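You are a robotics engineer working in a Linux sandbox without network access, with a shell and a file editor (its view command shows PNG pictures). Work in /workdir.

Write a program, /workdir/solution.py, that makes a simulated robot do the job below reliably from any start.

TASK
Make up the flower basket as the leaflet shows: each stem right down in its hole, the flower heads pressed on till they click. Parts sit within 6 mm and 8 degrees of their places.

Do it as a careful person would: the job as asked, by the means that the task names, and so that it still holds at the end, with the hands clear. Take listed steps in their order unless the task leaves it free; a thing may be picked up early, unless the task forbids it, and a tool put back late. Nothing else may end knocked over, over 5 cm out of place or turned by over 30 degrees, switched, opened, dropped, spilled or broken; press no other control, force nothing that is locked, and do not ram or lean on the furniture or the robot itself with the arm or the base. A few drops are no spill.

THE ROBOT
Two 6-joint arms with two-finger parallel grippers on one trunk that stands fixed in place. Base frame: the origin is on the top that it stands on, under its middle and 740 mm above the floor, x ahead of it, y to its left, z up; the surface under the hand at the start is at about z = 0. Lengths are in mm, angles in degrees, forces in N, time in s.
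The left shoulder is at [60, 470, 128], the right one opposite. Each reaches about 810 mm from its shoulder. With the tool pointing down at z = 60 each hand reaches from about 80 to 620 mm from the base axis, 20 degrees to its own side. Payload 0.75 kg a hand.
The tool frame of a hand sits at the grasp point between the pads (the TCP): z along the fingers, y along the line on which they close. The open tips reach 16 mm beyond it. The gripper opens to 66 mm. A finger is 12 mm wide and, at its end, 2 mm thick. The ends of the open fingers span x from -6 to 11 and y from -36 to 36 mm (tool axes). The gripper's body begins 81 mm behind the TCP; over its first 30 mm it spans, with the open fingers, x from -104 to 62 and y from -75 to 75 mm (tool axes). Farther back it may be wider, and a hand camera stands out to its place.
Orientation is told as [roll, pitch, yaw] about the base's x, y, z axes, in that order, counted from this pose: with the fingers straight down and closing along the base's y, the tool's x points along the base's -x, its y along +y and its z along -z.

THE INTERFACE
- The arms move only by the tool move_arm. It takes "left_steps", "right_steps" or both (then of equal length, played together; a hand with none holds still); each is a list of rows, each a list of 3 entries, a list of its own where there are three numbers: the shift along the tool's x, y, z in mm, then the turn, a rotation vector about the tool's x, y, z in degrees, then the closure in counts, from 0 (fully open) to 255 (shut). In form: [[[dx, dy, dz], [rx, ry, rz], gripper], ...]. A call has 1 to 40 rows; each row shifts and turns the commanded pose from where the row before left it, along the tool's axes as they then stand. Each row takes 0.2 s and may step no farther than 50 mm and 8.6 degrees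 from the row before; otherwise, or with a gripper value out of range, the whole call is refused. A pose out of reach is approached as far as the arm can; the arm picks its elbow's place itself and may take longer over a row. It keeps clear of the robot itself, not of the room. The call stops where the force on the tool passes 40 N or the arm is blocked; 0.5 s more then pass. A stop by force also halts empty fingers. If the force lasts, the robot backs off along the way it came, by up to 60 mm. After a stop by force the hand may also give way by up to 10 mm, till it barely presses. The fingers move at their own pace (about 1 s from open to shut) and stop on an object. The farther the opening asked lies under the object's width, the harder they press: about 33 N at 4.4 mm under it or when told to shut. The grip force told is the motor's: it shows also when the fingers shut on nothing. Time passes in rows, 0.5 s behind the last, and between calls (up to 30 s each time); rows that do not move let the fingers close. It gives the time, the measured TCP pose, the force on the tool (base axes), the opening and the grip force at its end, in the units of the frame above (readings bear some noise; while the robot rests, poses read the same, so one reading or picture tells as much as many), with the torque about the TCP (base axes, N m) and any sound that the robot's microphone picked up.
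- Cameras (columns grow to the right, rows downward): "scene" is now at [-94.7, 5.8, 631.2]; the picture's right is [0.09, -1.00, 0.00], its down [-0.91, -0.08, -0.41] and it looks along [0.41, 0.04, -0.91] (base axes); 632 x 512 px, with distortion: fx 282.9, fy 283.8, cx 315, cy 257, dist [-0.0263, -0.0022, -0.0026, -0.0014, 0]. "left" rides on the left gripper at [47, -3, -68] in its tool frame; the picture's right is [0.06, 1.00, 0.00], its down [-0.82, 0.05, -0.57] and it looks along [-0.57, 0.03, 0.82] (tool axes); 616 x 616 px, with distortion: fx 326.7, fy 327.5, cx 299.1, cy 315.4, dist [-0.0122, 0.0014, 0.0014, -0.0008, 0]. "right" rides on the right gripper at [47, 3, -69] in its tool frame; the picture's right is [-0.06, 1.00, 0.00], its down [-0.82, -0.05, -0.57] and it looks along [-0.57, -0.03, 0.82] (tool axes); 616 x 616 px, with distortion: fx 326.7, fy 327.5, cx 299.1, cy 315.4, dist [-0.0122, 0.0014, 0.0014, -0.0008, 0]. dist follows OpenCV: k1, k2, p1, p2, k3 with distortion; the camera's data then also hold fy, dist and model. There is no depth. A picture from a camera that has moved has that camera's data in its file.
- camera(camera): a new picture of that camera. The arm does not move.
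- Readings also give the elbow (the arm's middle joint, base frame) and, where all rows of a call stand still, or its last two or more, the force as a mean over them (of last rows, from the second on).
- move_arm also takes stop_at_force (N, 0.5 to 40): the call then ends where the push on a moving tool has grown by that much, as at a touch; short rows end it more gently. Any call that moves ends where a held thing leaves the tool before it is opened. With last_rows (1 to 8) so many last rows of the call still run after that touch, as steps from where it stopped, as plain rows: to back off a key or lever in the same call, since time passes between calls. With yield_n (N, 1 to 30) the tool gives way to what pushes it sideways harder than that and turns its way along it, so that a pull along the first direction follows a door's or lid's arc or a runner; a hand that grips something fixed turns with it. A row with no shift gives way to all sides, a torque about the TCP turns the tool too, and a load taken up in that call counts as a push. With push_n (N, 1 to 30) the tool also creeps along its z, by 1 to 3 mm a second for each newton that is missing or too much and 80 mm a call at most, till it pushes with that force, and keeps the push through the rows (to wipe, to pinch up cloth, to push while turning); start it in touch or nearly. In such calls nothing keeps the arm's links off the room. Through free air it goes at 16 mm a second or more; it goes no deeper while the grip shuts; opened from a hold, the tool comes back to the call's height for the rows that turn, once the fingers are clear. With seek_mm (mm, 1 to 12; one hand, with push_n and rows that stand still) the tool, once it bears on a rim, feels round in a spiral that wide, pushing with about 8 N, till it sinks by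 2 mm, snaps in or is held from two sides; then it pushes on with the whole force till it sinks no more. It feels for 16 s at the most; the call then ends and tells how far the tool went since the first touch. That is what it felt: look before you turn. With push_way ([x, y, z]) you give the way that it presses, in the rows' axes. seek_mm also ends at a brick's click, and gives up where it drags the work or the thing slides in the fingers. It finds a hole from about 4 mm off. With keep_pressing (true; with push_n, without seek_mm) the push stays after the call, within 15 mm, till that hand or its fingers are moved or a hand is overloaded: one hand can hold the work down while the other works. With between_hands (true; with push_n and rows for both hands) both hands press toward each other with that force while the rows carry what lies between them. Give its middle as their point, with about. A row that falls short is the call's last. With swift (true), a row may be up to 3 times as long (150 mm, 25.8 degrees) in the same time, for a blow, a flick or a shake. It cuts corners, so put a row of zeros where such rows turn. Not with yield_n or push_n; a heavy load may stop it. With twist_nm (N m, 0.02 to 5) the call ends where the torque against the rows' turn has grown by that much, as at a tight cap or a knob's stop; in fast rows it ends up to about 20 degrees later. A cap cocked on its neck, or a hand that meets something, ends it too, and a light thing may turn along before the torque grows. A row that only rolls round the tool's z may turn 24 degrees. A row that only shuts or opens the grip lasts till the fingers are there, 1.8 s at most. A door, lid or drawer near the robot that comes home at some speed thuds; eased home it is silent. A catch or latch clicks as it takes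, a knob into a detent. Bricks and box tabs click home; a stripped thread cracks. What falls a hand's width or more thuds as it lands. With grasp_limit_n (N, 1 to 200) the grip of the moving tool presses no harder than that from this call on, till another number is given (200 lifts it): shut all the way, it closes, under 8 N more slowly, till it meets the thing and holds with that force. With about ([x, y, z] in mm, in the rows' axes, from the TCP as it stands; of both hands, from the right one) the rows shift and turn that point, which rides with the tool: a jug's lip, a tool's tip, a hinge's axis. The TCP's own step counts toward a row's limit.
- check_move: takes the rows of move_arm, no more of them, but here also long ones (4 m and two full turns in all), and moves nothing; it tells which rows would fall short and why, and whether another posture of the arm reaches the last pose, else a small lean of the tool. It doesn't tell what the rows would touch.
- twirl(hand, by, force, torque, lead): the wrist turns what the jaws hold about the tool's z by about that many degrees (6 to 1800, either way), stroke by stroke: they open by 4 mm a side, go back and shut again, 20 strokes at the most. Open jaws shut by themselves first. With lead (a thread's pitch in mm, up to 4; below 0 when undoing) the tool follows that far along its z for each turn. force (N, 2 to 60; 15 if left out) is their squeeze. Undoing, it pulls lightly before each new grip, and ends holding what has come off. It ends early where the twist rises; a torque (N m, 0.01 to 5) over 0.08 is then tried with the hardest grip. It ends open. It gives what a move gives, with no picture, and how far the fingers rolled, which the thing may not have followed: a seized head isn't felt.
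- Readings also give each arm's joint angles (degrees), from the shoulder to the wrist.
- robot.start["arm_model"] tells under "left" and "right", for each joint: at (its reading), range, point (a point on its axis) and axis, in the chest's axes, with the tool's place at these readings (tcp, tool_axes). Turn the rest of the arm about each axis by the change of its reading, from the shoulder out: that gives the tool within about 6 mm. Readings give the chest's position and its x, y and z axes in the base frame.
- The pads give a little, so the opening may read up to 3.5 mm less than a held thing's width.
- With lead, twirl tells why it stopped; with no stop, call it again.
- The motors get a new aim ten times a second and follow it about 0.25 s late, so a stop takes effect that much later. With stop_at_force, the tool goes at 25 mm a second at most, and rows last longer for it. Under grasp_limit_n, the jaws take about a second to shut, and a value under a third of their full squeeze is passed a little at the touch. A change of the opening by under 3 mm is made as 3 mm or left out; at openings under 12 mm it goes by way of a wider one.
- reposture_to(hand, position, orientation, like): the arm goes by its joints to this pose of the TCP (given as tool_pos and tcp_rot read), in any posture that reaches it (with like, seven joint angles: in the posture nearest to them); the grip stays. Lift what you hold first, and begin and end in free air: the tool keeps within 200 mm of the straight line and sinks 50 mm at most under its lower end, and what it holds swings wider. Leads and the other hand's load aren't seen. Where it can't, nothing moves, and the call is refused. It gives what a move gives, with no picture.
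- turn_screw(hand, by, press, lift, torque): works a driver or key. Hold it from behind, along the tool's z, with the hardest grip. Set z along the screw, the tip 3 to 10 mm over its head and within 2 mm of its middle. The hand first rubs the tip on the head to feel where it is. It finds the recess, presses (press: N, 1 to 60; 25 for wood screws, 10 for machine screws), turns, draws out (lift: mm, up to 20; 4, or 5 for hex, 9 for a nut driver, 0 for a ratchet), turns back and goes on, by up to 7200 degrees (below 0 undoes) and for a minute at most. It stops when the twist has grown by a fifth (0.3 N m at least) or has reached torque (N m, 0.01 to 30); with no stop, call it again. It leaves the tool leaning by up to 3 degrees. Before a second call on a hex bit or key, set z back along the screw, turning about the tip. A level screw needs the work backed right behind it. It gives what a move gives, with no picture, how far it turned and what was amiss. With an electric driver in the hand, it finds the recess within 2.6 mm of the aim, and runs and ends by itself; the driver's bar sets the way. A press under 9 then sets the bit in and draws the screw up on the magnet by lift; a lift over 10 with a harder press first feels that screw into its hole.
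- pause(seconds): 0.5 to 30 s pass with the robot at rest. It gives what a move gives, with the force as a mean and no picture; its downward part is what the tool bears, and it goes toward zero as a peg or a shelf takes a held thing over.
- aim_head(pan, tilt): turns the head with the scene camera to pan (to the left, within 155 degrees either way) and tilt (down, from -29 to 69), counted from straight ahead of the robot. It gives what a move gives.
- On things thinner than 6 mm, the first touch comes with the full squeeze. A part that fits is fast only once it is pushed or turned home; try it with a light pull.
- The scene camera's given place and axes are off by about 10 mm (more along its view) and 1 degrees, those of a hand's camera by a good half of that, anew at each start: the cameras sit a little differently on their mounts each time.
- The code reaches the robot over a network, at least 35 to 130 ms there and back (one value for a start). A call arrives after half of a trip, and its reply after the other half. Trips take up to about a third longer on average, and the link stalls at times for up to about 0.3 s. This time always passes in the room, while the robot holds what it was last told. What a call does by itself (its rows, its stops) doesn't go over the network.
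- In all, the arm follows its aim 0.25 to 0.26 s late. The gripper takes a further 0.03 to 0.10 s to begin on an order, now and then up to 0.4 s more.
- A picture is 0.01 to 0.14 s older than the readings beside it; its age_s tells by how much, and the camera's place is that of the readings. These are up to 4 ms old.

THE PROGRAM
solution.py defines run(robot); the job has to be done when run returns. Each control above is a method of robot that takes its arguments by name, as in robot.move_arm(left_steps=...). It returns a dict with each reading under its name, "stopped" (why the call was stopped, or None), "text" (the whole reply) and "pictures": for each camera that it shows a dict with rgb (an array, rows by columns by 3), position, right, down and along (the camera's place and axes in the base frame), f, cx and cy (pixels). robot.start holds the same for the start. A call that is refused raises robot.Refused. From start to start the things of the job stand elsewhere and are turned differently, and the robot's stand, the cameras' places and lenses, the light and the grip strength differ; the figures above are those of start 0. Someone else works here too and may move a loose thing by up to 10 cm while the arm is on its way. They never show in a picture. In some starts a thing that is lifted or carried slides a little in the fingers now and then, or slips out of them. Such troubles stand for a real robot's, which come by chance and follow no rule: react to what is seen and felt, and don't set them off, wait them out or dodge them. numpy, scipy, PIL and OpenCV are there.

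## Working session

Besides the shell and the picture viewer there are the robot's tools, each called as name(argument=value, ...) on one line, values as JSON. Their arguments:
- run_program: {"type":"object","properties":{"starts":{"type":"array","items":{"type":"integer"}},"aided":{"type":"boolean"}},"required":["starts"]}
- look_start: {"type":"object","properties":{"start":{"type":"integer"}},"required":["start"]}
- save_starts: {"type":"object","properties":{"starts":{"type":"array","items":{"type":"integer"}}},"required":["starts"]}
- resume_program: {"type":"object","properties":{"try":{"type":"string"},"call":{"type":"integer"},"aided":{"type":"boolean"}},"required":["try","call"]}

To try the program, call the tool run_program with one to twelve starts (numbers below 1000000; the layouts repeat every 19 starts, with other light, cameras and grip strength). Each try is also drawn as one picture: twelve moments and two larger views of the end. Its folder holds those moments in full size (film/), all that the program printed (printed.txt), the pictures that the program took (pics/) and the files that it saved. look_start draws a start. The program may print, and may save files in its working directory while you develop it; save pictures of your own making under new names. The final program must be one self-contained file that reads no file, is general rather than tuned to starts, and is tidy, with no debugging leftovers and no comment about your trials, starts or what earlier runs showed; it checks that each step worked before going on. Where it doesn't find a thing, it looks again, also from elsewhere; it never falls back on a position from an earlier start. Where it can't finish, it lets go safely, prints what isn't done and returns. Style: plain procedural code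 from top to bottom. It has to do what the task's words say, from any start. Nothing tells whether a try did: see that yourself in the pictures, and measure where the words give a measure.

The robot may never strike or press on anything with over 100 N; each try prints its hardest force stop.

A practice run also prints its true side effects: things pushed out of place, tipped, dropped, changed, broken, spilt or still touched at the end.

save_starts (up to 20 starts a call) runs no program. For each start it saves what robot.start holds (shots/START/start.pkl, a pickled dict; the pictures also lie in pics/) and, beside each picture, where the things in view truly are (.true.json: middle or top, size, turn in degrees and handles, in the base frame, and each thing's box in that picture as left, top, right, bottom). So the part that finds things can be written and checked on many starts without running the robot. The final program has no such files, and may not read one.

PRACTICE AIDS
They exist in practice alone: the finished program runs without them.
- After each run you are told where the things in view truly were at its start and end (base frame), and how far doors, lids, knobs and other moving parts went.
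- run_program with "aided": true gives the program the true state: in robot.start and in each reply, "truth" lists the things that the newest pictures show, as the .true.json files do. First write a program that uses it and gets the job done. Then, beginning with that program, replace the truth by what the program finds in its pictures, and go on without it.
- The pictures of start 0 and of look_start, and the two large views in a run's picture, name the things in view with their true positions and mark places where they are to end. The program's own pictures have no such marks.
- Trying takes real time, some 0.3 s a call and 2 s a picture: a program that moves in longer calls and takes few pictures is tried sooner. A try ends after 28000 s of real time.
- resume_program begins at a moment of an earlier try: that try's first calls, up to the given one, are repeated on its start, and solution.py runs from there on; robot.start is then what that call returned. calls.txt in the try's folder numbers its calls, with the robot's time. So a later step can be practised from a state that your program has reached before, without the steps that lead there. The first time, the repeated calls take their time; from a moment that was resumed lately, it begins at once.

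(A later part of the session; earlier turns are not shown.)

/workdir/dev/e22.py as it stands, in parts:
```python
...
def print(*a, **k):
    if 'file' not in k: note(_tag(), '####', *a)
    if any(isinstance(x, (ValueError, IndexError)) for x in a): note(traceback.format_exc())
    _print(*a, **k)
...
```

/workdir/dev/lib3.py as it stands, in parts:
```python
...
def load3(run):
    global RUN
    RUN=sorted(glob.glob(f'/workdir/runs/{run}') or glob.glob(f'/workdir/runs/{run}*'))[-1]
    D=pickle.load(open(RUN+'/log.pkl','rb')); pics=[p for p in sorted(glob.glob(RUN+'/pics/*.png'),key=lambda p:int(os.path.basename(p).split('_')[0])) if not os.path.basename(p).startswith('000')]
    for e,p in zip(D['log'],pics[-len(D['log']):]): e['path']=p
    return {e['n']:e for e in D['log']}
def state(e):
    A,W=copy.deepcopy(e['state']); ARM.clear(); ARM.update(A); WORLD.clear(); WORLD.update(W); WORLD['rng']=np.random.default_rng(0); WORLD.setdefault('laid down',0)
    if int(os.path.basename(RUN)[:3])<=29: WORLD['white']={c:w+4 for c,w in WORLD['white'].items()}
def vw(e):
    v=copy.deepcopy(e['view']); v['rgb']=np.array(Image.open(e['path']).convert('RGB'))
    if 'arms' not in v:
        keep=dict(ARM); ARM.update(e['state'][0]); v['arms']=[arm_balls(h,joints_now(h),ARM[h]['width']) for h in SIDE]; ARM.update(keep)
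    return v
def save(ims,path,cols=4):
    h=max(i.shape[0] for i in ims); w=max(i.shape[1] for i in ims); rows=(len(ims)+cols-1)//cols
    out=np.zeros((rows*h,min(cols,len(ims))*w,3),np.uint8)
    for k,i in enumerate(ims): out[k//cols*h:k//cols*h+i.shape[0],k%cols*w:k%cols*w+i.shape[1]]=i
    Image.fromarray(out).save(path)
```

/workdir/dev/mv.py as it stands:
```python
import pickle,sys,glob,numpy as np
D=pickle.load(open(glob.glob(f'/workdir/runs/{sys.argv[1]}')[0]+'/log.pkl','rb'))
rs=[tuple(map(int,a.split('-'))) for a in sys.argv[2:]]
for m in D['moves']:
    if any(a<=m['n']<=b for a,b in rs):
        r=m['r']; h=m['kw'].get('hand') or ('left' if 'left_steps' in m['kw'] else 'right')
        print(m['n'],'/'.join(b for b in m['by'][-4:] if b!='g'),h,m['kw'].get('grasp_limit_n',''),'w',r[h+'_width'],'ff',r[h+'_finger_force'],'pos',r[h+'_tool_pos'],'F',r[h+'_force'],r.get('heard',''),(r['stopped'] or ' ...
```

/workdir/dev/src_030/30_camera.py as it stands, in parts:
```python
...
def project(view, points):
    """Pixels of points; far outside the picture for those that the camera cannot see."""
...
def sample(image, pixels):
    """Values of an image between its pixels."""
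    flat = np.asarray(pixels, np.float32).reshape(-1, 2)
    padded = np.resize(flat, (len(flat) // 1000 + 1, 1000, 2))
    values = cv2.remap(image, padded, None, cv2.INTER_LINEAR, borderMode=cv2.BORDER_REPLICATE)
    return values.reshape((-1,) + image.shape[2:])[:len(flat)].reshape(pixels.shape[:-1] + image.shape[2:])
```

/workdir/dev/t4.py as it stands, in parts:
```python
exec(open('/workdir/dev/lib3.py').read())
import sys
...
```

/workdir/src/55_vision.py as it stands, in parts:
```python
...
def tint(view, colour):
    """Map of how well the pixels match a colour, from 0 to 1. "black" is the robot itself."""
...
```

run_program(starts=[2013,3000,3001,3002,3003,3004,3005,3006,3007,3008,3016,3018])

```text
start 2013: the program ran to its end; ended at 834 s after 663 calls; force stops 0; side effects: none; picture: runs/040_start2013/film.png
truly, at the start (base frame, mm): foam-filled basket middle [283.0, 15.0, 31.0], turned -100.0 degrees; short stem middle [196.0, -127.0, 44.0], turned -92.0 degrees; long stem middle [254.0, -129.0, 59.0], turned -92.0 degrees; leaf sprig middle [380.0, -21.0, 44.0], turned -81.0 degrees; short stem middle [195.0, -182.0, 44.0], turned -92.0 degrees; long stem middle [252.0, -184.0, 59.0], turned -92.0 degrees; leaf sprig middle [283.0, -317.0, 44.0], turned -8.0 degrees; short stem middle [193.0, -237.0, 44.0], turned -92.0 degrees; long stem middle [251.0, -239.0, 59.0], turned -92.0 degrees; leaf sprig middle [350.0, -265.0, 10.0], turned -176.0 degrees; lily middle [309.0, -185.0, 89.0], turned -91.0 degrees; cosmos head middle [231.0, 327.0, 17.0], turned -87.0 degrees; pompom head middle [305.0, 331.0, 24.0], turned -87.0 degrees; cosmos head middle [235.0, 257.0, 17.0], turned -87.0 degrees; pompom head middle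 [309.0, 261.0, 24.0], turned -87.0 degrees; cosmos head middle [239.0, 187.0, 17.0], turned -87.0 degrees
truly, at the end (base frame, mm): foam-filled basket middle [284.0, 16.0, 31.0], turned -100.0 degrees; short stem middle [319.0, 60.0, 62.0], turned -90.0 degrees; long stem middle [271.0, 47.0, 77.0], turned -38.0 degrees; leaf sprig middle [245.0, -32.0, 66.0], turned 58.0 degrees; short stem middle [229.0, 24.0, 62.0], turned -73.0 degrees; long stem middle [261.0, -11.0, 77.0], turned -35.0 degrees; leaf sprig middle [345.0, 6.0, 66.0], turned -49.0 degrees; short stem middle [303.0, -38.0, 62.0], turned 1.0 degrees; long stem middle [318.0, 11.0, 77.0], turned 170.0 degrees; leaf sprig middle [262.0, 74.0, 66.0], turned 20.0 degrees; lily middle [283.0, 13.0, 107.0], turned -108.0 degrees; cosmos head middle [318.0, 61.0, 107.0], turned -145.0 degrees; pompom head middle [260.0, -10.0, 144.0], turned -127.0 degrees; cosmos head middle [303.0, -38.0, 107.0], turned -108.0 degrees; pompom head middle [271.0, 45.0, 144.0], turned -109.0 degrees; cosmos head middle [229.0, 24.0, 107.0], turned 2.0 degrees
set 16 snaps 6 cpu 53 wall 1729

start 3000: the program ran to its end; ended at 835 s after 685 calls; force stops 0; side effects: none; picture: runs/040_start3000/film.png
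truly, at the start (base frame, mm): foam-filled basket middle [272.0, 20.0, 31.0], turned -107.0 degrees; short stem middle [267.0, -133.0, 44.0], turned -90.0 degrees; long stem middle [325.0, -132.0, 59.0], turned -90.0 degrees; leaf sprig middle [195.0, -301.0, 10.0], turned 35.0 degrees; short stem middle [267.0, -188.0, 44.0], turned -90.0 degrees; long stem middle [325.0, -187.0, 59.0], turned -90.0 degrees; leaf sprig middle [325.0, -298.0, 48.0], turned -90.0 degrees; short stem middle [267.0, -243.0, 44.0], turned -90.0 degrees; long stem middle [325.0, -242.0, 59.0], turned -90.0 degrees; leaf sprig middle [472.0, -236.0, 44.0], turned 131.0 degrees; lily middle [382.0, -188.0, 89.0], turned -90.0 degrees; cosmos head middle [253.0, 326.0, 17.0], turned -83.0 degrees; pompom head middle [326.0, 334.0, 24.0], turned -83.0 degrees; cosmos head middle [261.0, 256.0, 17.0], turned -83.0 degrees; pompom head middle [335.0, 265.0, 24.0], turned -83.0 degrees; cosmos head middle [269.0, 187.0, 17.0], turned -83.0 degrees
truly, at the end (base frame, mm): foam-filled basket middle [271.0, 21.0, 31.0], turned -108.0 degrees; short stem middle [313.0, 59.0, 62.0], turned -86.0 degrees; long stem middle [245.0, -3.0, 77.0], turned -30.0 degrees; leaf sprig middle [225.0, -20.0, 66.0], turned 146.0 degrees; short stem middle [217.0, 39.0, 62.0], turned -64.0 degrees; long stem middle [304.0, 10.0, 77.0], turned -126.0 degrees; leaf sprig middle [258.0, 82.0, 66.0], turned -55.0 degrees; short stem middle [283.0, -33.0, 62.0], turned -99.0 degrees; long stem middle [263.0, 56.0, 77.0], turned -61.0 degrees; leaf sprig middle [331.0, 2.0, 66.0], turned 160.0 degrees; lily middle [272.0, 23.0, 107.0], turned -79.0 degrees; cosmos head middle [313.0, 59.0, 107.0], turned -89.0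 degrees; pompom head middle [262.0, 58.0, 144.0], turned -105.0 degrees; cosmos head middle [283.0, -33.0, 107.0], turned -124.0 degrees; pompom head middle [245.0, -3.0, 144.0], turned -122.0 degrees; cosmos head middle [216.0, 39.0, 107.0], turned -71.0 degrees
Trouble: the basket has been moved
set 16 snaps 6 cpu 53 wall 1755

start 3001: the program ran to its end; ended at 810 s after 633 calls; force stops 0; side effects: none; picture: runs/040_start3001/film.png
truly, at the start (base frame, mm): foam-filled basket middle [283.0, 15.0, 31.0], turned -100.0 degrees; short stem middle [196.0, -127.0, 44.0], turned -92.0 degrees; long stem middle [254.0, -129.0, 59.0], turned -92.0 degrees; leaf sprig middle [380.0, -21.0, 44.0], turned -81.0 degrees; short stem middle [194.0, -182.0, 44.0], turned -92.0 degrees; long stem middle [252.0, -184.0, 59.0], turned -92.0 degrees; leaf sprig middle [283.0, -317.0, 44.0], turned -8.0 degrees; short stem middle [193.0, -237.0, 44.0], turned -92.0 degrees; long stem middle [251.0, -239.0, 59.0], turned -92.0 degrees; leaf sprig middle [350.0, -266.0, 10.0], turned -176.0 degrees; lily middle [309.0, -185.0, 89.0], turned -91.0 degrees; cosmos head middle [231.0, 326.0, 17.0], turned -87.0 degrees; pompom head middle [305.0, 331.0, 24.0], turned -87.0 degrees; cosmos head middle [235.0, 257.0, 17.0], turned -87.0 degrees; pompom head middle [309.0, 261.0, 24.0], turned -87.0 degrees; cosmos head middle [239.0, 187.0, 17.0], turned -87.0 degrees
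truly, at the end (base frame, mm): foam-filled basket middle [284.0, 17.0, 31.0], turned -100.0 degrees; short stem middle [319.0, 60.0, 62.0], turned -92.0 degrees; long stem middle [270.0, 49.0, 77.0], turned -40.0 degrees; leaf sprig middle [244.0, -31.0, 66.0], turned 60.0 degrees; short stem middle [303.0, -36.0, 62.0], turned 19.0 degrees; long stem middle [319.0, 11.0, 77.0], turned -88.0 degrees; leaf sprig middle [345.0, 6.0, 66.0], turned -49.0 degrees; short stem middle [229.0, 26.0, 62.0], turned 11.0 degrees; long stem middle [261.0, -10.0, 77.0], turned -119.0 degrees; leaf sprig middle [261.0, 75.0, 66.0], turned 39.0 degrees; lily middle [286.0, 16.0, 107.0], turned -115.0 degrees; cosmos head middle [317.0, 60.0, 107.0], turned -66.0 degrees; pompom head middle [268.0, 48.0, 144.0], turned -121.0 degrees; cosmos head middle [303.0, -36.0, 107.0], turned -113.0 degrees; pompom head middle [261.0, -10.0, 144.0], turned -114.0 degrees; cosmos head middle [229.0, 26.0, 107.0], turned -62.0 degrees
set 16 snaps 6 cpu 55 wall 1718

start 3002: the program ran to its end; ended at 777 s after 659 calls; force stops 0; side effects: none; picture: runs/040_start3002/film.png
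truly, at the start (base frame, mm): foam-filled basket middle [270.0, 28.0, 31.0], turned 157.0 degrees; short stem middle [262.0, -143.0, 44.0], turned -84.0 degrees; long stem middle [320.0, -137.0, 59.0], turned -84.0 degrees; leaf sprig middle [453.0, -177.0, 10.0], turned -153.0 degrees; short stem middle [267.0, -198.0, 44.0], turned -84.0 degrees; long stem middle [325.0, -192.0, 59.0], turned -84.0 degrees; leaf sprig middle [336.0, -301.0, 48.0], turned -84.0 degrees; short stem middle [273.0, -252.0, 44.0], turned -84.0 degrees; long stem middle [330.0, -247.0, 59.0], turned -84.0 degrees; leaf sprig middle [388.0, -241.0, 48.0], turned -84.0 degrees; lily middle [382.0, -187.0, 89.0], turned -84.0 degrees; cosmos head middle [289.0, 359.0, 17.0], turned -94.0 degrees; pompom head middle [363.0, 353.0, 24.0], turned -94.0 degrees; cosmos head middle [284.0, 289.0, 17.0], turned -94.0 degrees; pompom head middle [357.0, 283.0, 24.0], turned -94.0 degrees; cosmos head middle [278.0, 219.0, 17.0], turned -94.0 degrees
truly, at the end (base frame, mm): foam-filled basket middle [271.0, 29.0, 31.0], turned 159.0 degrees; short stem middle [307.0, -15.0, 62.0], turned -77.0 degrees; long stem middle [258.0, -3.0, 77.0], turned -34.0 degrees; leaf sprig middle [249.0, -30.0, 66.0], turned 14.0 degrees; short stem middle [291.0, 81.0, 62.0], turned -67.0 degrees; long stem middle [305.0, 35.0, 77.0], turned -124.0 degrees; leaf sprig middle [231.0, 77.0, 66.0], turned -39.0 degrees; short stem middle [215.0, 21.0, 62.0], turned -97.0 degrees; long stem middle [248.0, 57.0, 77.0], turned -58.0 degrees; leaf sprig middle [333.0, 38.0, 66.0], turned -153.0 degrees; lily middle [269.0, 28.0, 107.0], turned -58.0 degrees; cosmos head middle [291.0, 81.0, 107.0], turned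 -149.0 degrees; pompom head middle [246.0, 58.0, 144.0], turned -131.0 degrees; cosmos head middle [214.0, 22.0, 107.0], turned -135.0 degrees; pompom head middle [303.0, 37.0, 144.0], turned -121.0 degrees; cosmos head middle [307.0, -15.0, 107.0], turned -96.0 degrees
Trouble: the cosmos head was not gripped as planned
set 16 snaps 6 cpu 44 wall 1677

start 3003: the program ran to its end; ended at 738 s after 603 calls; force stops 0; side effects: none; picture: runs/040_start3003/film.png
truly, at the start (base frame, mm): foam-filled basket middle [274.0, -11.0, 31.0], turned -86.0 degrees; short stem middle [226.0, -191.0, 44.0], turned -106.0 degrees; long stem middle [282.0, -207.0, 59.0], turned -106.0 degrees; leaf sprig middle [181.0, -350.0, 48.0], turned -106.0 degrees; short stem middle [211.0, -244.0, 44.0], turned -106.0 degrees; long stem middle [267.0, -260.0, 59.0], turned -106.0 degrees; leaf sprig middle [236.0, -366.0, 48.0], turned -106.0 degrees; short stem middle [196.0, -297.0, 44.0], turned -106.0 degrees; long stem middle [252.0, -313.0, 59.0], turned -106.0 degrees; leaf sprig middle [320.0, -361.0, 50.0], turned 75.0 degrees; lily middle [341.0, -193.0, 12.0], turned 67.0 degrees; cosmos head middle [225.0, 295.0, 17.0], turned -93.0 degrees; pompom head middle [299.0, 291.0, 24.0], turned -93.0 degrees; cosmos head middle [221.0, 225.0, 17.0], turned -93.0 degrees; pompom head middle [295.0, 221.0, 24.0], turned -93.0 degrees; cosmos head middle [217.0, 156.0, 17.0], turned -93.0 degrees
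truly, at the end (base frame, mm): foam-filled basket middle [275.0, -9.0, 31.0], turned -87.0 degrees; short stem middle [301.0, 41.0, 62.0], turned -107.0 degrees; long stem middle [259.0, -40.0, 77.0], turned -87.0 degrees; leaf sprig middle [336.0, -5.0, 66.0], turned 152.0 degrees; short stem middle [219.0, -13.0, 62.0], turned -44.0 degrees; long stem middle [309.0, -6.0, 77.0], turned -133.0 degrees; leaf sprig middle [241.0, 43.0, 66.0], turned -143.0 degrees; short stem middle [306.0, -57.0, 62.0], turned -14.0 degrees; long stem middle [257.0, 21.0, 77.0], turned -48.0 degrees; leaf sprig middle [248.0, -66.0, 66.0], turned -93.0 degrees; lily middle [273.0, -11.0, 107.0], turned 145.0 degrees; cosmos head middle [301.0, 41.0, 107.0], turned -140.0 degrees; pompom head middle [258.0, 23.0, 144.0], turned -116.0 degrees; cosmos head middle [306.0, -57.0, 107.0], turned -94.0 degrees; pompom head middle [309.0, -4.0, 144.0], turned -119.0 degrees; cosmos head middle [219.0, -13.0, 107.0], turned -124.0 degrees
set 16 snaps 6 cpu 44 wall 1607

start 3004: the program ran to its end; ended at 679 s after 593 calls; force stops 0; side effects: none; picture: runs/040_start3004/film.png
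truly, at the start (base frame, mm): foam-filled basket middle [314.0, 40.0, 31.0], turned -90.0 degrees; short stem middle [262.0, -125.0, 44.0], turned -85.0 degrees; long stem middle [320.0, -119.0, 59.0], turned -85.0 degrees; leaf sprig middle [277.0, -289.0, 48.0], turned -85.0 degrees; short stem middle [267.0, -179.0, 44.0], turned -85.0 degrees; long stem middle [325.0, -174.0, 59.0], turned -85.0 degrees; leaf sprig middle [335.0, -283.0, 48.0], turned -85.0 degrees; short stem middle [272.0, -234.0, 44.0], turned -85.0 degrees; long stem middle [330.0, -229.0, 59.0], turned -85.0 degrees; leaf sprig middle [388.0, -223.0, 48.0], turned -85.0 degrees; lily middle [381.0, -169.0, 89.0], turned -85.0 degrees; cosmos head middle [267.0, 332.0, 17.0], turned -86.0 degrees; pompom head middle [341.0, 337.0, 24.0], turned -86.0 degrees; cosmos head middle [272.0, 262.0, 17.0], turned -86.0 degrees; pompom head middle [346.0, 268.0, 24.0], turned -86.0 degrees; cosmos head middle [278.0, 192.0, 17.0], turned -86.0 degrees
truly, at the end (base frame, mm): foam-filled basket middle [315.0, 42.0, 31.0], turned -90.0 degrees; short stem middle [343.0, 90.0, 62.0], turned -92.0 degrees; long stem middle [297.0, 12.0, 77.0], turned -51.0 degrees; leaf sprig middle [377.0, 41.0, 66.0], turned -86.0 degrees; short stem middle [258.0, 42.0, 62.0], turned -61.0 degrees; long stem middle [296.0, 73.0, 77.0], turned -50.0 degrees; leaf sprig middle [283.0, 95.0, 66.0], turned -48.0 degrees; short stem middle [343.0, -6.0, 62.0], turned -96.0 degrees; long stem middle [349.0, 42.0, 77.0], turned -70.0 degrees; leaf sprig middle [284.0, -13.0, 66.0], turned -33.0 degrees; lily middle [315.0, 39.0, 107.0], turned -61.0 degrees; cosmos head middle [257.0, 43.0, 107.0], turned -65.0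 degrees; pompom head middle [295.0, 74.0, 144.0], turned -107.0 degrees; cosmos head middle [342.0, -5.0, 107.0], turned -105.0 degrees; pompom head middle [296.0, 14.0, 144.0], turned -117.0 degrees; cosmos head middle [343.0, 90.0, 107.0], turned -129.0 degrees
set 16 snaps 6 cpu 37 wall 1456

start 3005: the program ran to its end; ended at 794 s after 660 calls; force stops 0; side effects: none; picture: runs/040_start3005/film.png
truly, at the start (base frame, mm): foam-filled basket middle [327.0, 48.0, 31.0], turned -88.0 degrees; short stem middle [268.0, -131.0, 44.0], turned -92.0 degrees; long stem middle [326.0, -132.0, 59.0], turned -92.0 degrees; leaf sprig middle [263.0, -296.0, 48.0], turned -92.0 degrees; short stem middle [266.0, -186.0, 44.0], turned -92.0 degrees; long stem middle [324.0, -187.0, 59.0], turned -92.0 degrees; leaf sprig middle [436.0, -298.0, 10.0], turned 140.0 degrees; short stem middle [265.0, -241.0, 44.0], turned -92.0 degrees; long stem middle [323.0, -242.0, 59.0], turned -92.0 degrees; leaf sprig middle [306.0, -312.0, 50.0], turned 173.0 degrees; lily middle [381.0, -189.0, 89.0], turned -91.0 degrees; cosmos head middle [290.0, 335.0, 17.0], turned -89.0 degrees; pompom head middle [364.0, 337.0, 24.0], turned -89.0 degrees; cosmos head middle [291.0, 265.0, 17.0], turned -89.0 degrees; pompom head middle [365.0, 267.0, 24.0], turned -89.0 degrees; cosmos head middle [293.0, 195.0, 17.0], turned -89.0 degrees
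truly, at the end (base frame, mm): foam-filled basket middle [327.0, 48.0, 31.0], turned -88.0 degrees; short stem middle [353.0, 97.0, 62.0], turned -89.0 degrees; long stem middle [361.0, 50.0, 77.0], turned -71.0 degrees; leaf sprig middle [294.0, 100.0, 66.0], turned -89.0 degrees; short stem middle [271.0, 45.0, 62.0], turned -75.0 degrees; long stem middle [308.0, 78.0, 77.0], turned -82.0 degrees; leaf sprig middle [388.0, 50.0, 66.0], turned 82.0 degrees; short stem middle [356.0, 1.0, 62.0], turned -117.0 degrees; long stem middle [310.0, 18.0, 77.0], turned -66.0 degrees; leaf sprig middle [298.0, -7.0, 66.0], turned -159.0 degrees; lily middle [326.0, 45.0, 107.0], turned -79.0 degrees; cosmos head middle [353.0, 97.0, 107.0], turned -66.0 degrees; pompom head middle [306.0, 80.0, 144.0], turned -113.0 degrees; cosmos head middle [355.0, 2.0, 107.0], turned -103.0 degrees; pompom head middle [360.0, 51.0, 144.0], turned -108.0 degrees; cosmos head middle [271.0, 45.0, 107.0], turned -123.0 degrees
set 16 snaps 6 cpu 50 wall 1616

start 3006: the program ran to its end; ended at 854 s after 678 calls; force stops 0; side effects: none; picture: runs/040_start3006/film.png
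truly, at the start (base frame, mm): foam-filled basket middle [323.0, 31.0, 31.0], turned -89.0 degrees; short stem middle [267.0, -132.0, 44.0], turned -90.0 degrees; long stem middle [325.0, -132.0, 59.0], turned -90.0 degrees; leaf sprig middle [248.0, -291.0, 50.0], turned -62.0 degrees; short stem middle [267.0, -187.0, 44.0], turned -90.0 degrees; long stem middle [325.0, -187.0, 59.0], turned -90.0 degrees; leaf sprig middle [325.0, -297.0, 48.0], turned -90.0 degrees; short stem middle [267.0, -242.0, 44.0], turned -90.0 degrees; long stem middle [325.0, -242.0, 59.0], turned -90.0 degrees; leaf sprig middle [419.0, -327.0, 10.0], turned 158.0 degrees; lily middle [396.0, -28.0, 12.0], turned 142.0 degrees; cosmos head middle [280.0, 347.0, 17.0], turned -85.0 degrees; pompom head middle [353.0, 354.0, 24.0], turned -85.0 degrees; cosmos head middle [286.0, 277.0, 17.0], turned -85.0 degrees; pompom head middle [360.0, 284.0, 24.0], turned -85.0 degrees; cosmos head middle [293.0, 207.0, 17.0], turned -85.0 degrees
truly, at the end (base frame, mm): foam-filled basket middle [324.0, 31.0, 31.0], turned -89.0 degrees; short stem middle [267.0, 31.0, 62.0], turned -81.0 degrees; long stem middle [306.0, 63.0, 77.0], turned -59.0 degrees; leaf sprig middle [386.0, 32.0, 66.0], turned 69.0 degrees; short stem middle [352.0, -17.0, 62.0], turned -94.0 degrees; long stem middle [306.0, 1.0, 77.0], turned -79.0 degrees; leaf sprig middle [292.0, 86.0, 66.0], turned -59.0 degrees; long stem middle [359.0, 33.0, 77.0], turned -137.0 degrees; leaf sprig middle [292.0, -23.0, 66.0], turned 80.0 degrees; lily middle [325.0, 34.0, 107.0], turned 1.0 degrees; cosmos head middle [350.0, 83.0, 107.0], turned -55.0 degrees; pompom head middle [306.0, 65.0, 144.0], turned -127.0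 degrees; cosmos head middle [352.0, -17.0, 107.0], turned -113.0 degrees; pompom head middle [306.0, 1.0, 144.0], turned -112.0 degrees; cosmos head middle [265.0, 31.0, 107.0], turned 5.0 degrees; pompom head middle [359.0, 35.0, 144.0], turned -100.0 degrees
set 16 snaps 6 cpu 53 wall 1747

start 3007: the program ran to its end; ended at 804 s after 659 calls; force stops 0; side effects: none; picture: runs/040_start3007/film.png
truly, at the start (base frame, mm): foam-filled basket middle [327.0, 31.0, 31.0], turned 77.0 degrees; short stem middle [261.0, -140.0, 44.0], turned -84.0 degrees; long stem middle [318.0, -134.0, 59.0], turned -84.0 degrees; leaf sprig middle [278.0, -304.0, 48.0], turned -84.0 degrees; short stem middle [266.0, -195.0, 44.0], turned -84.0 degrees; long stem middle [324.0, -189.0, 59.0], turned -84.0 degrees; leaf sprig middle [514.0, -124.0, 10.0], turned -143.0 degrees; short stem middle [272.0, -249.0, 44.0], turned -84.0 degrees; long stem middle [330.0, -243.0, 59.0], turned -84.0 degrees; leaf sprig middle [336.0, -298.0, 48.0], turned -8.0 degrees; lily middle [381.0, -183.0, 89.0], turned -84.0 degrees; cosmos head middle [279.0, 345.0, 17.0], turned -84.0 degrees; pompom head middle [353.0, 352.0, 24.0], turned -84.0 degrees; cosmos head middle [286.0, 275.0, 17.0], turned -84.0 degrees; pompom head middle [360.0, 282.0, 24.0], turned -84.0 degrees; cosmos head middle [293.0, 206.0, 17.0], turned -84.0 degrees
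truly, at the end (base frame, mm): foam-filled basket middle [327.0, 34.0, 31.0], turned 76.0 degrees; long stem middle [295.0, 41.0, 77.0], turned -92.0 degrees; leaf sprig middle [344.0, -25.0, 66.0], turned -90.0 degrees; short stem middle [289.0, -7.0, 62.0], turned -83.0 degrees; long stem middle [337.0, 2.0, 77.0], turned -27.0 degrees; leaf sprig middle [370.0, 79.0, 66.0], turned -178.0 degrees; short stem middle [312.0, 87.0, 62.0], turned -63.0 degrees; long stem middle [352.0, 59.0, 77.0], turned -80.0 degrees; leaf sprig middle [267.0, 49.0, 66.0], turned 31.0 degrees; lily middle [327.0, 34.0, 107.0], turned -81.0 degrees; cosmos head middle [289.0, -7.0, 107.0], turned -153.0 degrees; pompom head middle [297.0, 40.0, 144.0], turned -122.0 degrees; cosmos head middle [379.0, 22.0, 107.0], turned -62.0 degrees; pompom head middle [336.0, 4.0, 144.0], turned -109.0 degrees; cosmos head middle [312.0, 87.0, 107.0], turned -95.0 degrees; pompom head middle [352.0, 59.0, 144.0], turned -106.0 degrees
set 16 snaps 6 cpu 47 wall 1639

start 3008: the program ran to its end; ended at 729 s after 631 calls; force stops 0; side effects: none; picture: runs/040_start3008/film.png
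truly, at the start (base frame, mm): foam-filled basket middle [338.0, -6.0, 31.0], turned -92.0 degrees; short stem middle [277.0, -178.0, 44.0], turned -92.0 degrees; long stem middle [335.0, -180.0, 59.0], turned -92.0 degrees; leaf sprig middle [271.0, -343.0, 48.0], turned -92.0 degrees; short stem middle [275.0, -233.0, 44.0], turned -92.0 degrees; long stem middle [333.0, -235.0, 59.0], turned -92.0 degrees; leaf sprig middle [355.0, -517.0, 10.0], turned -109.0 degrees; short stem middle [273.0, -288.0, 44.0], turned -92.0 degrees; long stem middle [331.0, -290.0, 59.0], turned -92.0 degrees; leaf sprig middle [555.0, -231.0, 11.0], turned 128.0 degrees; lily middle [446.0, -194.0, 12.0], turned -162.0 degrees; cosmos head middle [289.0, 285.0, 17.0], turned -90.0 degrees; pompom head middle [363.0, 285.0, 24.0], turned -90.0 degrees; cosmos head middle [289.0, 215.0, 17.0], turned -90.0 degrees; pompom head middle [363.0, 215.0, 24.0], turned -90.0 degrees; cosmos head middle [289.0, 145.0, 17.0], turned -90.0 degrees
truly, at the end (base frame, mm): foam-filled basket middle [338.0, -6.0, 31.0], turned -92.0 degrees; short stem middle [363.0, -56.0, 62.0], turned -77.0 degrees; long stem middle [320.0, -37.0, 77.0], turned -75.0 degrees; leaf sprig middle [310.0, 50.0, 66.0], turned -61.0 degrees; short stem middle [282.0, -5.0, 62.0], turned -82.0 degrees; long stem middle [373.0, -7.0, 77.0], turned -121.0 degrees; leaf sprig middle [305.0, -59.0, 66.0], turned -20.0 degrees; short stem middle [367.0, 41.0, 62.0], turned -82.0 degrees; long stem middle [321.0, 26.0, 77.0], turned -38.0 degrees; leaf sprig middle [400.0, -9.0, 66.0], turned -106.0 degrees; lily middle [339.0, -9.0, 107.0], turned 141.0 degrees; cosmos head middle [283.0, -6.0, 107.0], turned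 -64.0 degrees; pompom head middle [320.0, -39.0, 144.0], turned -124.0 degrees; cosmos head middle [366.0, 42.0, 107.0], turned -69.0 degrees; pompom head middle [320.0, 28.0, 144.0], turned 102.0 degrees; cosmos head middle [362.0, -56.0, 107.0], turned -28.0 degrees
Trouble: the pompom head is not where it was
set 16 snaps 6 cpu 45 wall 1571

start 3016: the program ran to its end; ended at 865 s after 706 calls; force stops 0; side effects: none; picture: runs/040_start3016/film.png
truly, at the start (base frame, mm): foam-filled basket middle [302.0, 32.0, 31.0], turned -84.0 degrees; short stem middle [267.0, -133.0, 44.0], turned -90.0 degrees; long stem middle [325.0, -132.0, 59.0], turned -90.0 degrees; leaf sprig middle [250.0, -297.0, 44.0], turned 77.0 degrees; short stem middle [267.0, -188.0, 44.0], turned -90.0 degrees; long stem middle [325.0, -187.0, 59.0], turned -90.0 degrees; leaf sprig middle [352.0, -318.0, 50.0], turned -40.0 degrees; short stem middle [267.0, -243.0, 44.0], turned -90.0 degrees; long stem middle [325.0, -242.0, 59.0], turned -90.0 degrees; leaf sprig middle [438.0, -74.0, 10.0], turned -31.0 degrees; lily middle [425.0, -155.0, 12.0], turned -168.0 degrees; cosmos head middle [264.0, 360.0, 17.0], turned -87.0 degrees; pompom head middle [338.0, 364.0, 24.0], turned -87.0 degrees; cosmos head middle [269.0, 290.0, 17.0], turned -87.0 degrees; pompom head middle [342.0, 294.0, 24.0], turned -87.0 degrees; cosmos head middle [273.0, 220.0, 17.0], turned -87.0 degrees
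truly, at the end (base frame, mm): foam-filled basket middle [303.0, 36.0, 31.0], turned -84.0 degrees; short stem middle [336.0, -10.0, 62.0], turned -93.0 degrees; long stem middle [284.0, 65.0, 77.0], turned -42.0 degrees; leaf sprig middle [366.0, 41.0, 66.0], turned 168.0 degrees; short stem middle [248.0, 31.0, 62.0], turned -95.0 degrees; long stem middle [339.0, 39.0, 77.0], turned -124.0 degrees; leaf sprig middle [268.0, 86.0, 66.0], turned 7.0 degrees; short stem middle [326.0, 86.0, 62.0], turned -123.0 degrees; long stem middle [290.0, 5.0, 77.0], turned -61.0 degrees; leaf sprig middle [278.0, -20.0, 66.0], turned 55.0 degrees; lily middle [304.0, 35.0, 107.0], turned 144.0 degrees; cosmos head middle [247.0, 32.0, 107.0], turned -120.0 degrees; pompom head middle [286.0, 67.0, 144.0], turned -108.0 degrees; cosmos head middle [336.0, -10.0, 107.0], turned -94.0 degrees; pompom head middle [339.0, 39.0, 144.0], turned -105.0 degrees; cosmos head middle [326.0, 86.0, 107.0], turned -63.0 degrees
set 16 snaps 6 cpu 54 wall 1791

start 3018: the program ran to its end; ended at 778 s after 621 calls; force stops 0; side effects: none; picture: runs/040_start3018/film.png
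truly, at the start (base frame, mm): foam-filled basket middle [286.0, -74.0, 31.0], turned -26.0 degrees; short stem middle [202.0, -230.0, 44.0], turned -87.0 degrees; long stem middle [260.0, -227.0, 59.0], turned -87.0 degrees; leaf sprig middle [200.0, -390.0, 50.0], turned -119.0 degrees; short stem middle [205.0, -285.0, 44.0], turned -87.0 degrees; long stem middle [263.0, -282.0, 59.0], turned -87.0 degrees; leaf sprig middle [332.0, -395.0, 44.0], turned -13.0 degrees; short stem middle [208.0, -340.0, 44.0], turned -87.0 degrees; long stem middle [266.0, -337.0, 59.0], turned -87.0 degrees; leaf sprig middle [350.0, -179.0, 10.0], turned 44.0 degrees; lily middle [320.0, -279.0, 89.0], turned -87.0 degrees; cosmos head middle [234.0, 240.0, 17.0], turned -94.0 degrees; pompom head middle [307.0, 235.0, 24.0], turned -94.0 degrees; cosmos head middle [229.0, 170.0, 17.0], turned -94.0 degrees; pompom head middle [303.0, 165.0, 24.0], turned -94.0 degrees; cosmos head middle [225.0, 100.0, 17.0], turned -94.0 degrees
truly, at the end (base frame, mm): foam-filled basket middle [285.0, -73.0, 31.0], turned -27.0 degrees; short stem middle [254.0, -27.0, 62.0], turned -63.0 degrees; long stem middle [250.0, -75.0, 77.0], turned -99.0 degrees; leaf sprig middle [314.0, -18.0, 66.0], turned -55.0 degrees; short stem middle [340.0, -69.0, 62.0], turned -86.0 degrees; long stem middle [303.0, -101.0, 77.0], turned -44.0 degrees; leaf sprig middle [223.0, -76.0, 66.0], turned 14.0 degrees; short stem middle [260.0, -123.0, 62.0], turned 55.0 degrees; long stem middle [300.0, -41.0, 77.0], turned -47.0 degrees; leaf sprig middle [318.0, -126.0, 66.0], turned -71.0 degrees; lily middle [287.0, -73.0, 107.0], turned -116.0 degrees; cosmos head middle [260.0, -123.0, 107.0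], turned 172.0 degrees; pompom head middle [299.0, -40.0, 144.0], turned -119.0 degrees; cosmos head middle [254.0, -27.0, 107.0], turned -26.0 degrees; pompom head middle [250.0, -75.0, 144.0], turned -104.0 degrees; cosmos head middle [339.0, -68.0, 107.0], turned -101.0 degrees
set 16 snaps 6 cpu 47 wall 1681
```

```bash
cd /workdir && ls runs | tail -13
cp -r src dev/src_040; for s in 3000 3002 3008; do echo == $s; grep -n -B7 -A7 '####' runs/040_start$s/notes.txt | grep -v 'set 16' | cut -c1-200 | head -16; done; grep -h '!!' runs/040_*/notes.txt | grep -v snap | cut -c1-150 | sort | head -20
```

```text
039_start2031
040_start2013
040_start3000
040_start3001
040_start3002
040_start3003
040_start3004
040_start3005
040_start3006
040_start3007
040_start3008
040_start3016
040_start3018
== 3000
67-[219 t288] settle 0.94 short stem [326.38  55.27  62.18] tilt 1.0  
68-[219 t288] choose_grip == short stem [ 273.71 -190.66   43.26] tilt 0.9 hold ['right', 65.0, 20.0, 9.0] worth 8.4 open 33.6 lean 19 
69-[222 t291] settle 0.92 short stem [ 277.72 -188.71   43.23] tilt 0.8  
70-[226 t298] pick_up width 10.8 
71-[234 t307] settle 0.97 short stem [230.1   37.1  163.51] tilt 0.1  
72-[234 t307] measure foot in seat [ -0.79  -2.07 102.02] tilt 0.2 in hand [25.01  0.22 71.51] basket [284.88  21.63  -0.43] width 10.8 
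73-[234 t307] hover hole 5 worth 9.0 q [71.22 24.99 82.55  0.1  52.59 -0.27] 
74:[237 t309] #### Trouble: the basket has been moved
75-[237 t309] > take_stock 
76-[243 t316] > survey basket
77-[247 t320] > check_basket 
78-[253 t326] settle 0.95 leaf sprig [269.81  79.8   66.72] tilt 1.7  
79-[253 t326] settle 0.94 short stem [324.32  57.68  62.26] tilt 0.7  
80-[253 t326] settle 0.96 leaf sprig [234.97 -19.35  66.21] tilt 2.0  
81-[253 t326] settle 0.93 leaf sprig [341.37   1.71  65.55] tilt 1.0  
--
== 3002
149-[438 t510] come_to miss [ 0.18 -0.39  1.23] 
150-[439 t511] lower to -2.0: [-0.93  0.33  1.65] F [ 0.6 -2.1  5.8] 
151-!! 441 heard: snap
152-[442 t515] relax load 6.0 snaps 2 
153-[446 t518] settle 0.94 cosmos head [218.01  18.39 106.96] tilt 1.6  
154-[446 t518] choose_grip == cosmos head [296.81 353.91  16.63] tilt 0.1 hold ['left', 18.0, 10.0, 9.0] worth 6.5 open 66 lean 10 
155-[451 t526] settle 0.92 cosmos head [297.96 353.85  16.72] tilt 0.1  
156:[457 t538] #### Trouble: the cosmos head was not gripped as planned
157-[457 t538] > take_stock 
158-[459 t540] > seek cosmos head
159-[465 t549] settle 0.00 cosmos head [295.72 355.72  16.5 ] tilt 0.0  
160-[465 t549] search cosmos head [307.72 294.34  17.66] tilt 0.0 worth 1.74  
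161-[465 t549] choose_grip == cosmos head [307.72 294.34  17.66] tilt 0.0 hold ['left', 18.0, 20.0, 9.0] worth 8.5 open 66 lean 20 
162-[468 t554] settle 0.92 cosmos head [307.6  293.41  17.73] tilt 0.0  
163-[473 t563] pick_up width 31.6 
--
== 3008
183-[490 t552] come_to miss [-0.04 -0.53 -0.25] 
184-[491 t554] lower to -2.0: [0.05 1.53 2.45] F [ 1.5 -1.9  7.2] 
185-!! 494 heard: snap
186-[495 t559] relax load 9.0 snaps 4 
187-[499 t562] settle 0.97 pompom head [371.7   -3.23 143.3 ] tilt 1.1  
188-[499 t562] choose_grip == pompom head [361.09 217.32  23.  ] tilt 0.2 hold ['left', 24.0, 20.0, 9.0] worth 8.5 open 54 lean 20 
189-[502 t566] settle 0.00 pompom head [361.09 217.32  23.  ] tilt 0.2  
190:[502 t566] #### Trouble: the pompom head is not where it was
191-[502 t566] > take_stock 
192-[505 t570] > seek pompom head
193-[512 t579] settle 0.00 pompom head [359.07 218.72  23.84] tilt 0.0  
194-[512 t579] search pompom head [315.61 276.72  17.33] tilt 68.0 worth 2.10  
195-[518 t586] search pompom head [315.03 276.08  17.46] tilt 69.7 worth 2.09  
196-[518 t586] choose_grip == pompom head [360.99 287.16  23.07] tilt 0.2 hold ['left', 24.0, 20.0, 9.0] worth 8.2 open 54 lean 20 
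197-[521 t590] settle 0.93 pompom head [361.11 287.06  22.79] tilt 0.4  
--
```

View /workdir/runs/040_start2013/film.png

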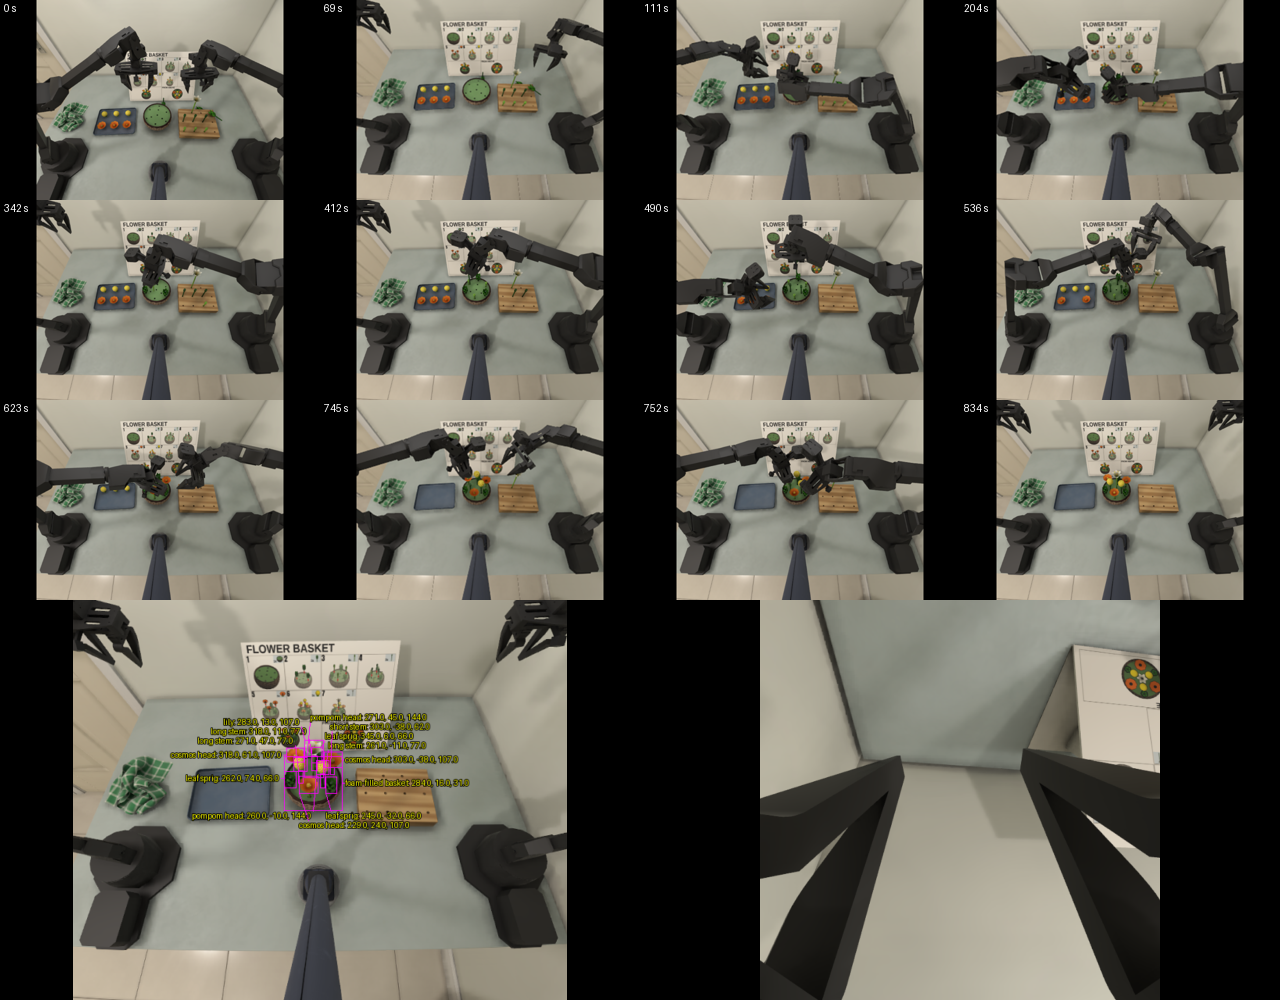

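```bash
cd /workdir && python dev/mv.py 040_start3002 450-460 | cut -c1-220; cat > dev/t1.py <<'EOF'
exec(open('/workdir/dev/lib3.py').read())
L=load3('040_start3008')
ims=[]
prev=None
for n,e in L.items():
    if e['view']['camera']=='scene' and 380<n<510:
        state(e); v=vw(e)
        t=tint(v,'yellow')
        a=sample(t,project(v,np.array([[361,217,28.],[315.5,276.5,17]]))); b=sample(tint(v,'black'),project(v,np.array([[361,217,28.],[315.5,276.5,17]])))
        print(n,a.round(1),b.round(1),e['stack'][-3:])
        c=project(v,np.array([330,230,10.])); ims.append(cv2.resize(cv2.getRectSubPix(v['rgb'],(150,120),tuple(map(float,c))),None,fx=2,fy=2,interpolation=cv2.INTER_CUBIC))
        cv2.putText(ims[-1],str(n),(5,20),0,.6,(255,0,0),2)
save(ims,'/workdir/dev/a.png',4)
EOF
python dev/t1.py; grep -n 'pick_up width' runs/040_*/notes.txt | awk '{w=$NF; if (w>27) print w}' | sort -n | tr '\n' ' '
```

```text
450 pick_up/travel/drive/swing left  w 66.0 ff 0.1 pos [283.9, 365.9, 85.8] F [5.4, -3.9, 1.3]  
452 pick_up/move_straight/follow left  w 66.0 ff 0.0 pos [288.1, 362.6, 50.0] F [1.4, -0.1, 3.6]  
453 pick_up/move_straight/follow left  w 66.0 ff 0.0 pos [290.6, 359.6, 29.1] F [1.7, 0.2, 5.0]  
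454 take_step/pick_up/set_opening left 15 w 0.0 ff 14.8 pos [289.5, 359.1, 27.5] F [2.5, -0.6, 0.4]  
455 take_step/pick_up/set_opening left 200 w 0.0 ff 15.7 pos [289.4, 359.1, 27.5] F [2.8, -0.8, 0.7]  
456 take_step/pick_up/set_opening left 200 w 66.0 ff 0.0 pos [289.2, 359.0, 27.4] F [0.5, -0.6, 1.3]  
457 pick_up/withdraw/move_straight/follow left  w 66.0 ff 0.1 pos [289.5, 363.5, 87.0] F [1.1, -0.1, -6.5]  
458 rest_arms/travel/drive/swing left  w 66.0 ff 0.2 pos [401.7, 415.6, 325.8] F [-6.4, 1.1, -6.5]  
460 inspect/travel_to_best/drive/swing left  w 66.0 ff 0.1 pos [279.0, 367.3, 184.0] F [7.7, -3.3, 3.2]  
405 [1. 0.] [0. 0.] ['hover', 'g', 'measure']
410 [1. 0.] [0. 0.] ['set_in_place', 'g', 'measure']
443 [1. 0.] [0. 0.] ['hover', 'g', 'measure']
448 [0. 0.] [1. 0.] ['set_in_place', 'g', 'measure']
478 [1. 0.] [0. 0.] ['hover', 'g', 'measure']
483 [1. 0.] [0. 0.] ['set_in_place', 'g', 'measure']
505 [0. 1.] [0. 0.] ['g', 'take_stock', 'overview']
27.3 27.4 27.5 27.9 28.0 28.1 28.1 29.1 30.2 31.2 31.2 31.2 31.3 31.6 31.6 31.6 31.6 31.6 31.6 31.6 31.6 31.6 31.9 31.9 31.9 31.9 31.9 32.0 32.0 32.0 32.1 32.1 32.1 32.2 32.2 32.2 32.4 32.4 32.5 32.6 32.7 32.9 33.0 33.3 33.3 
```

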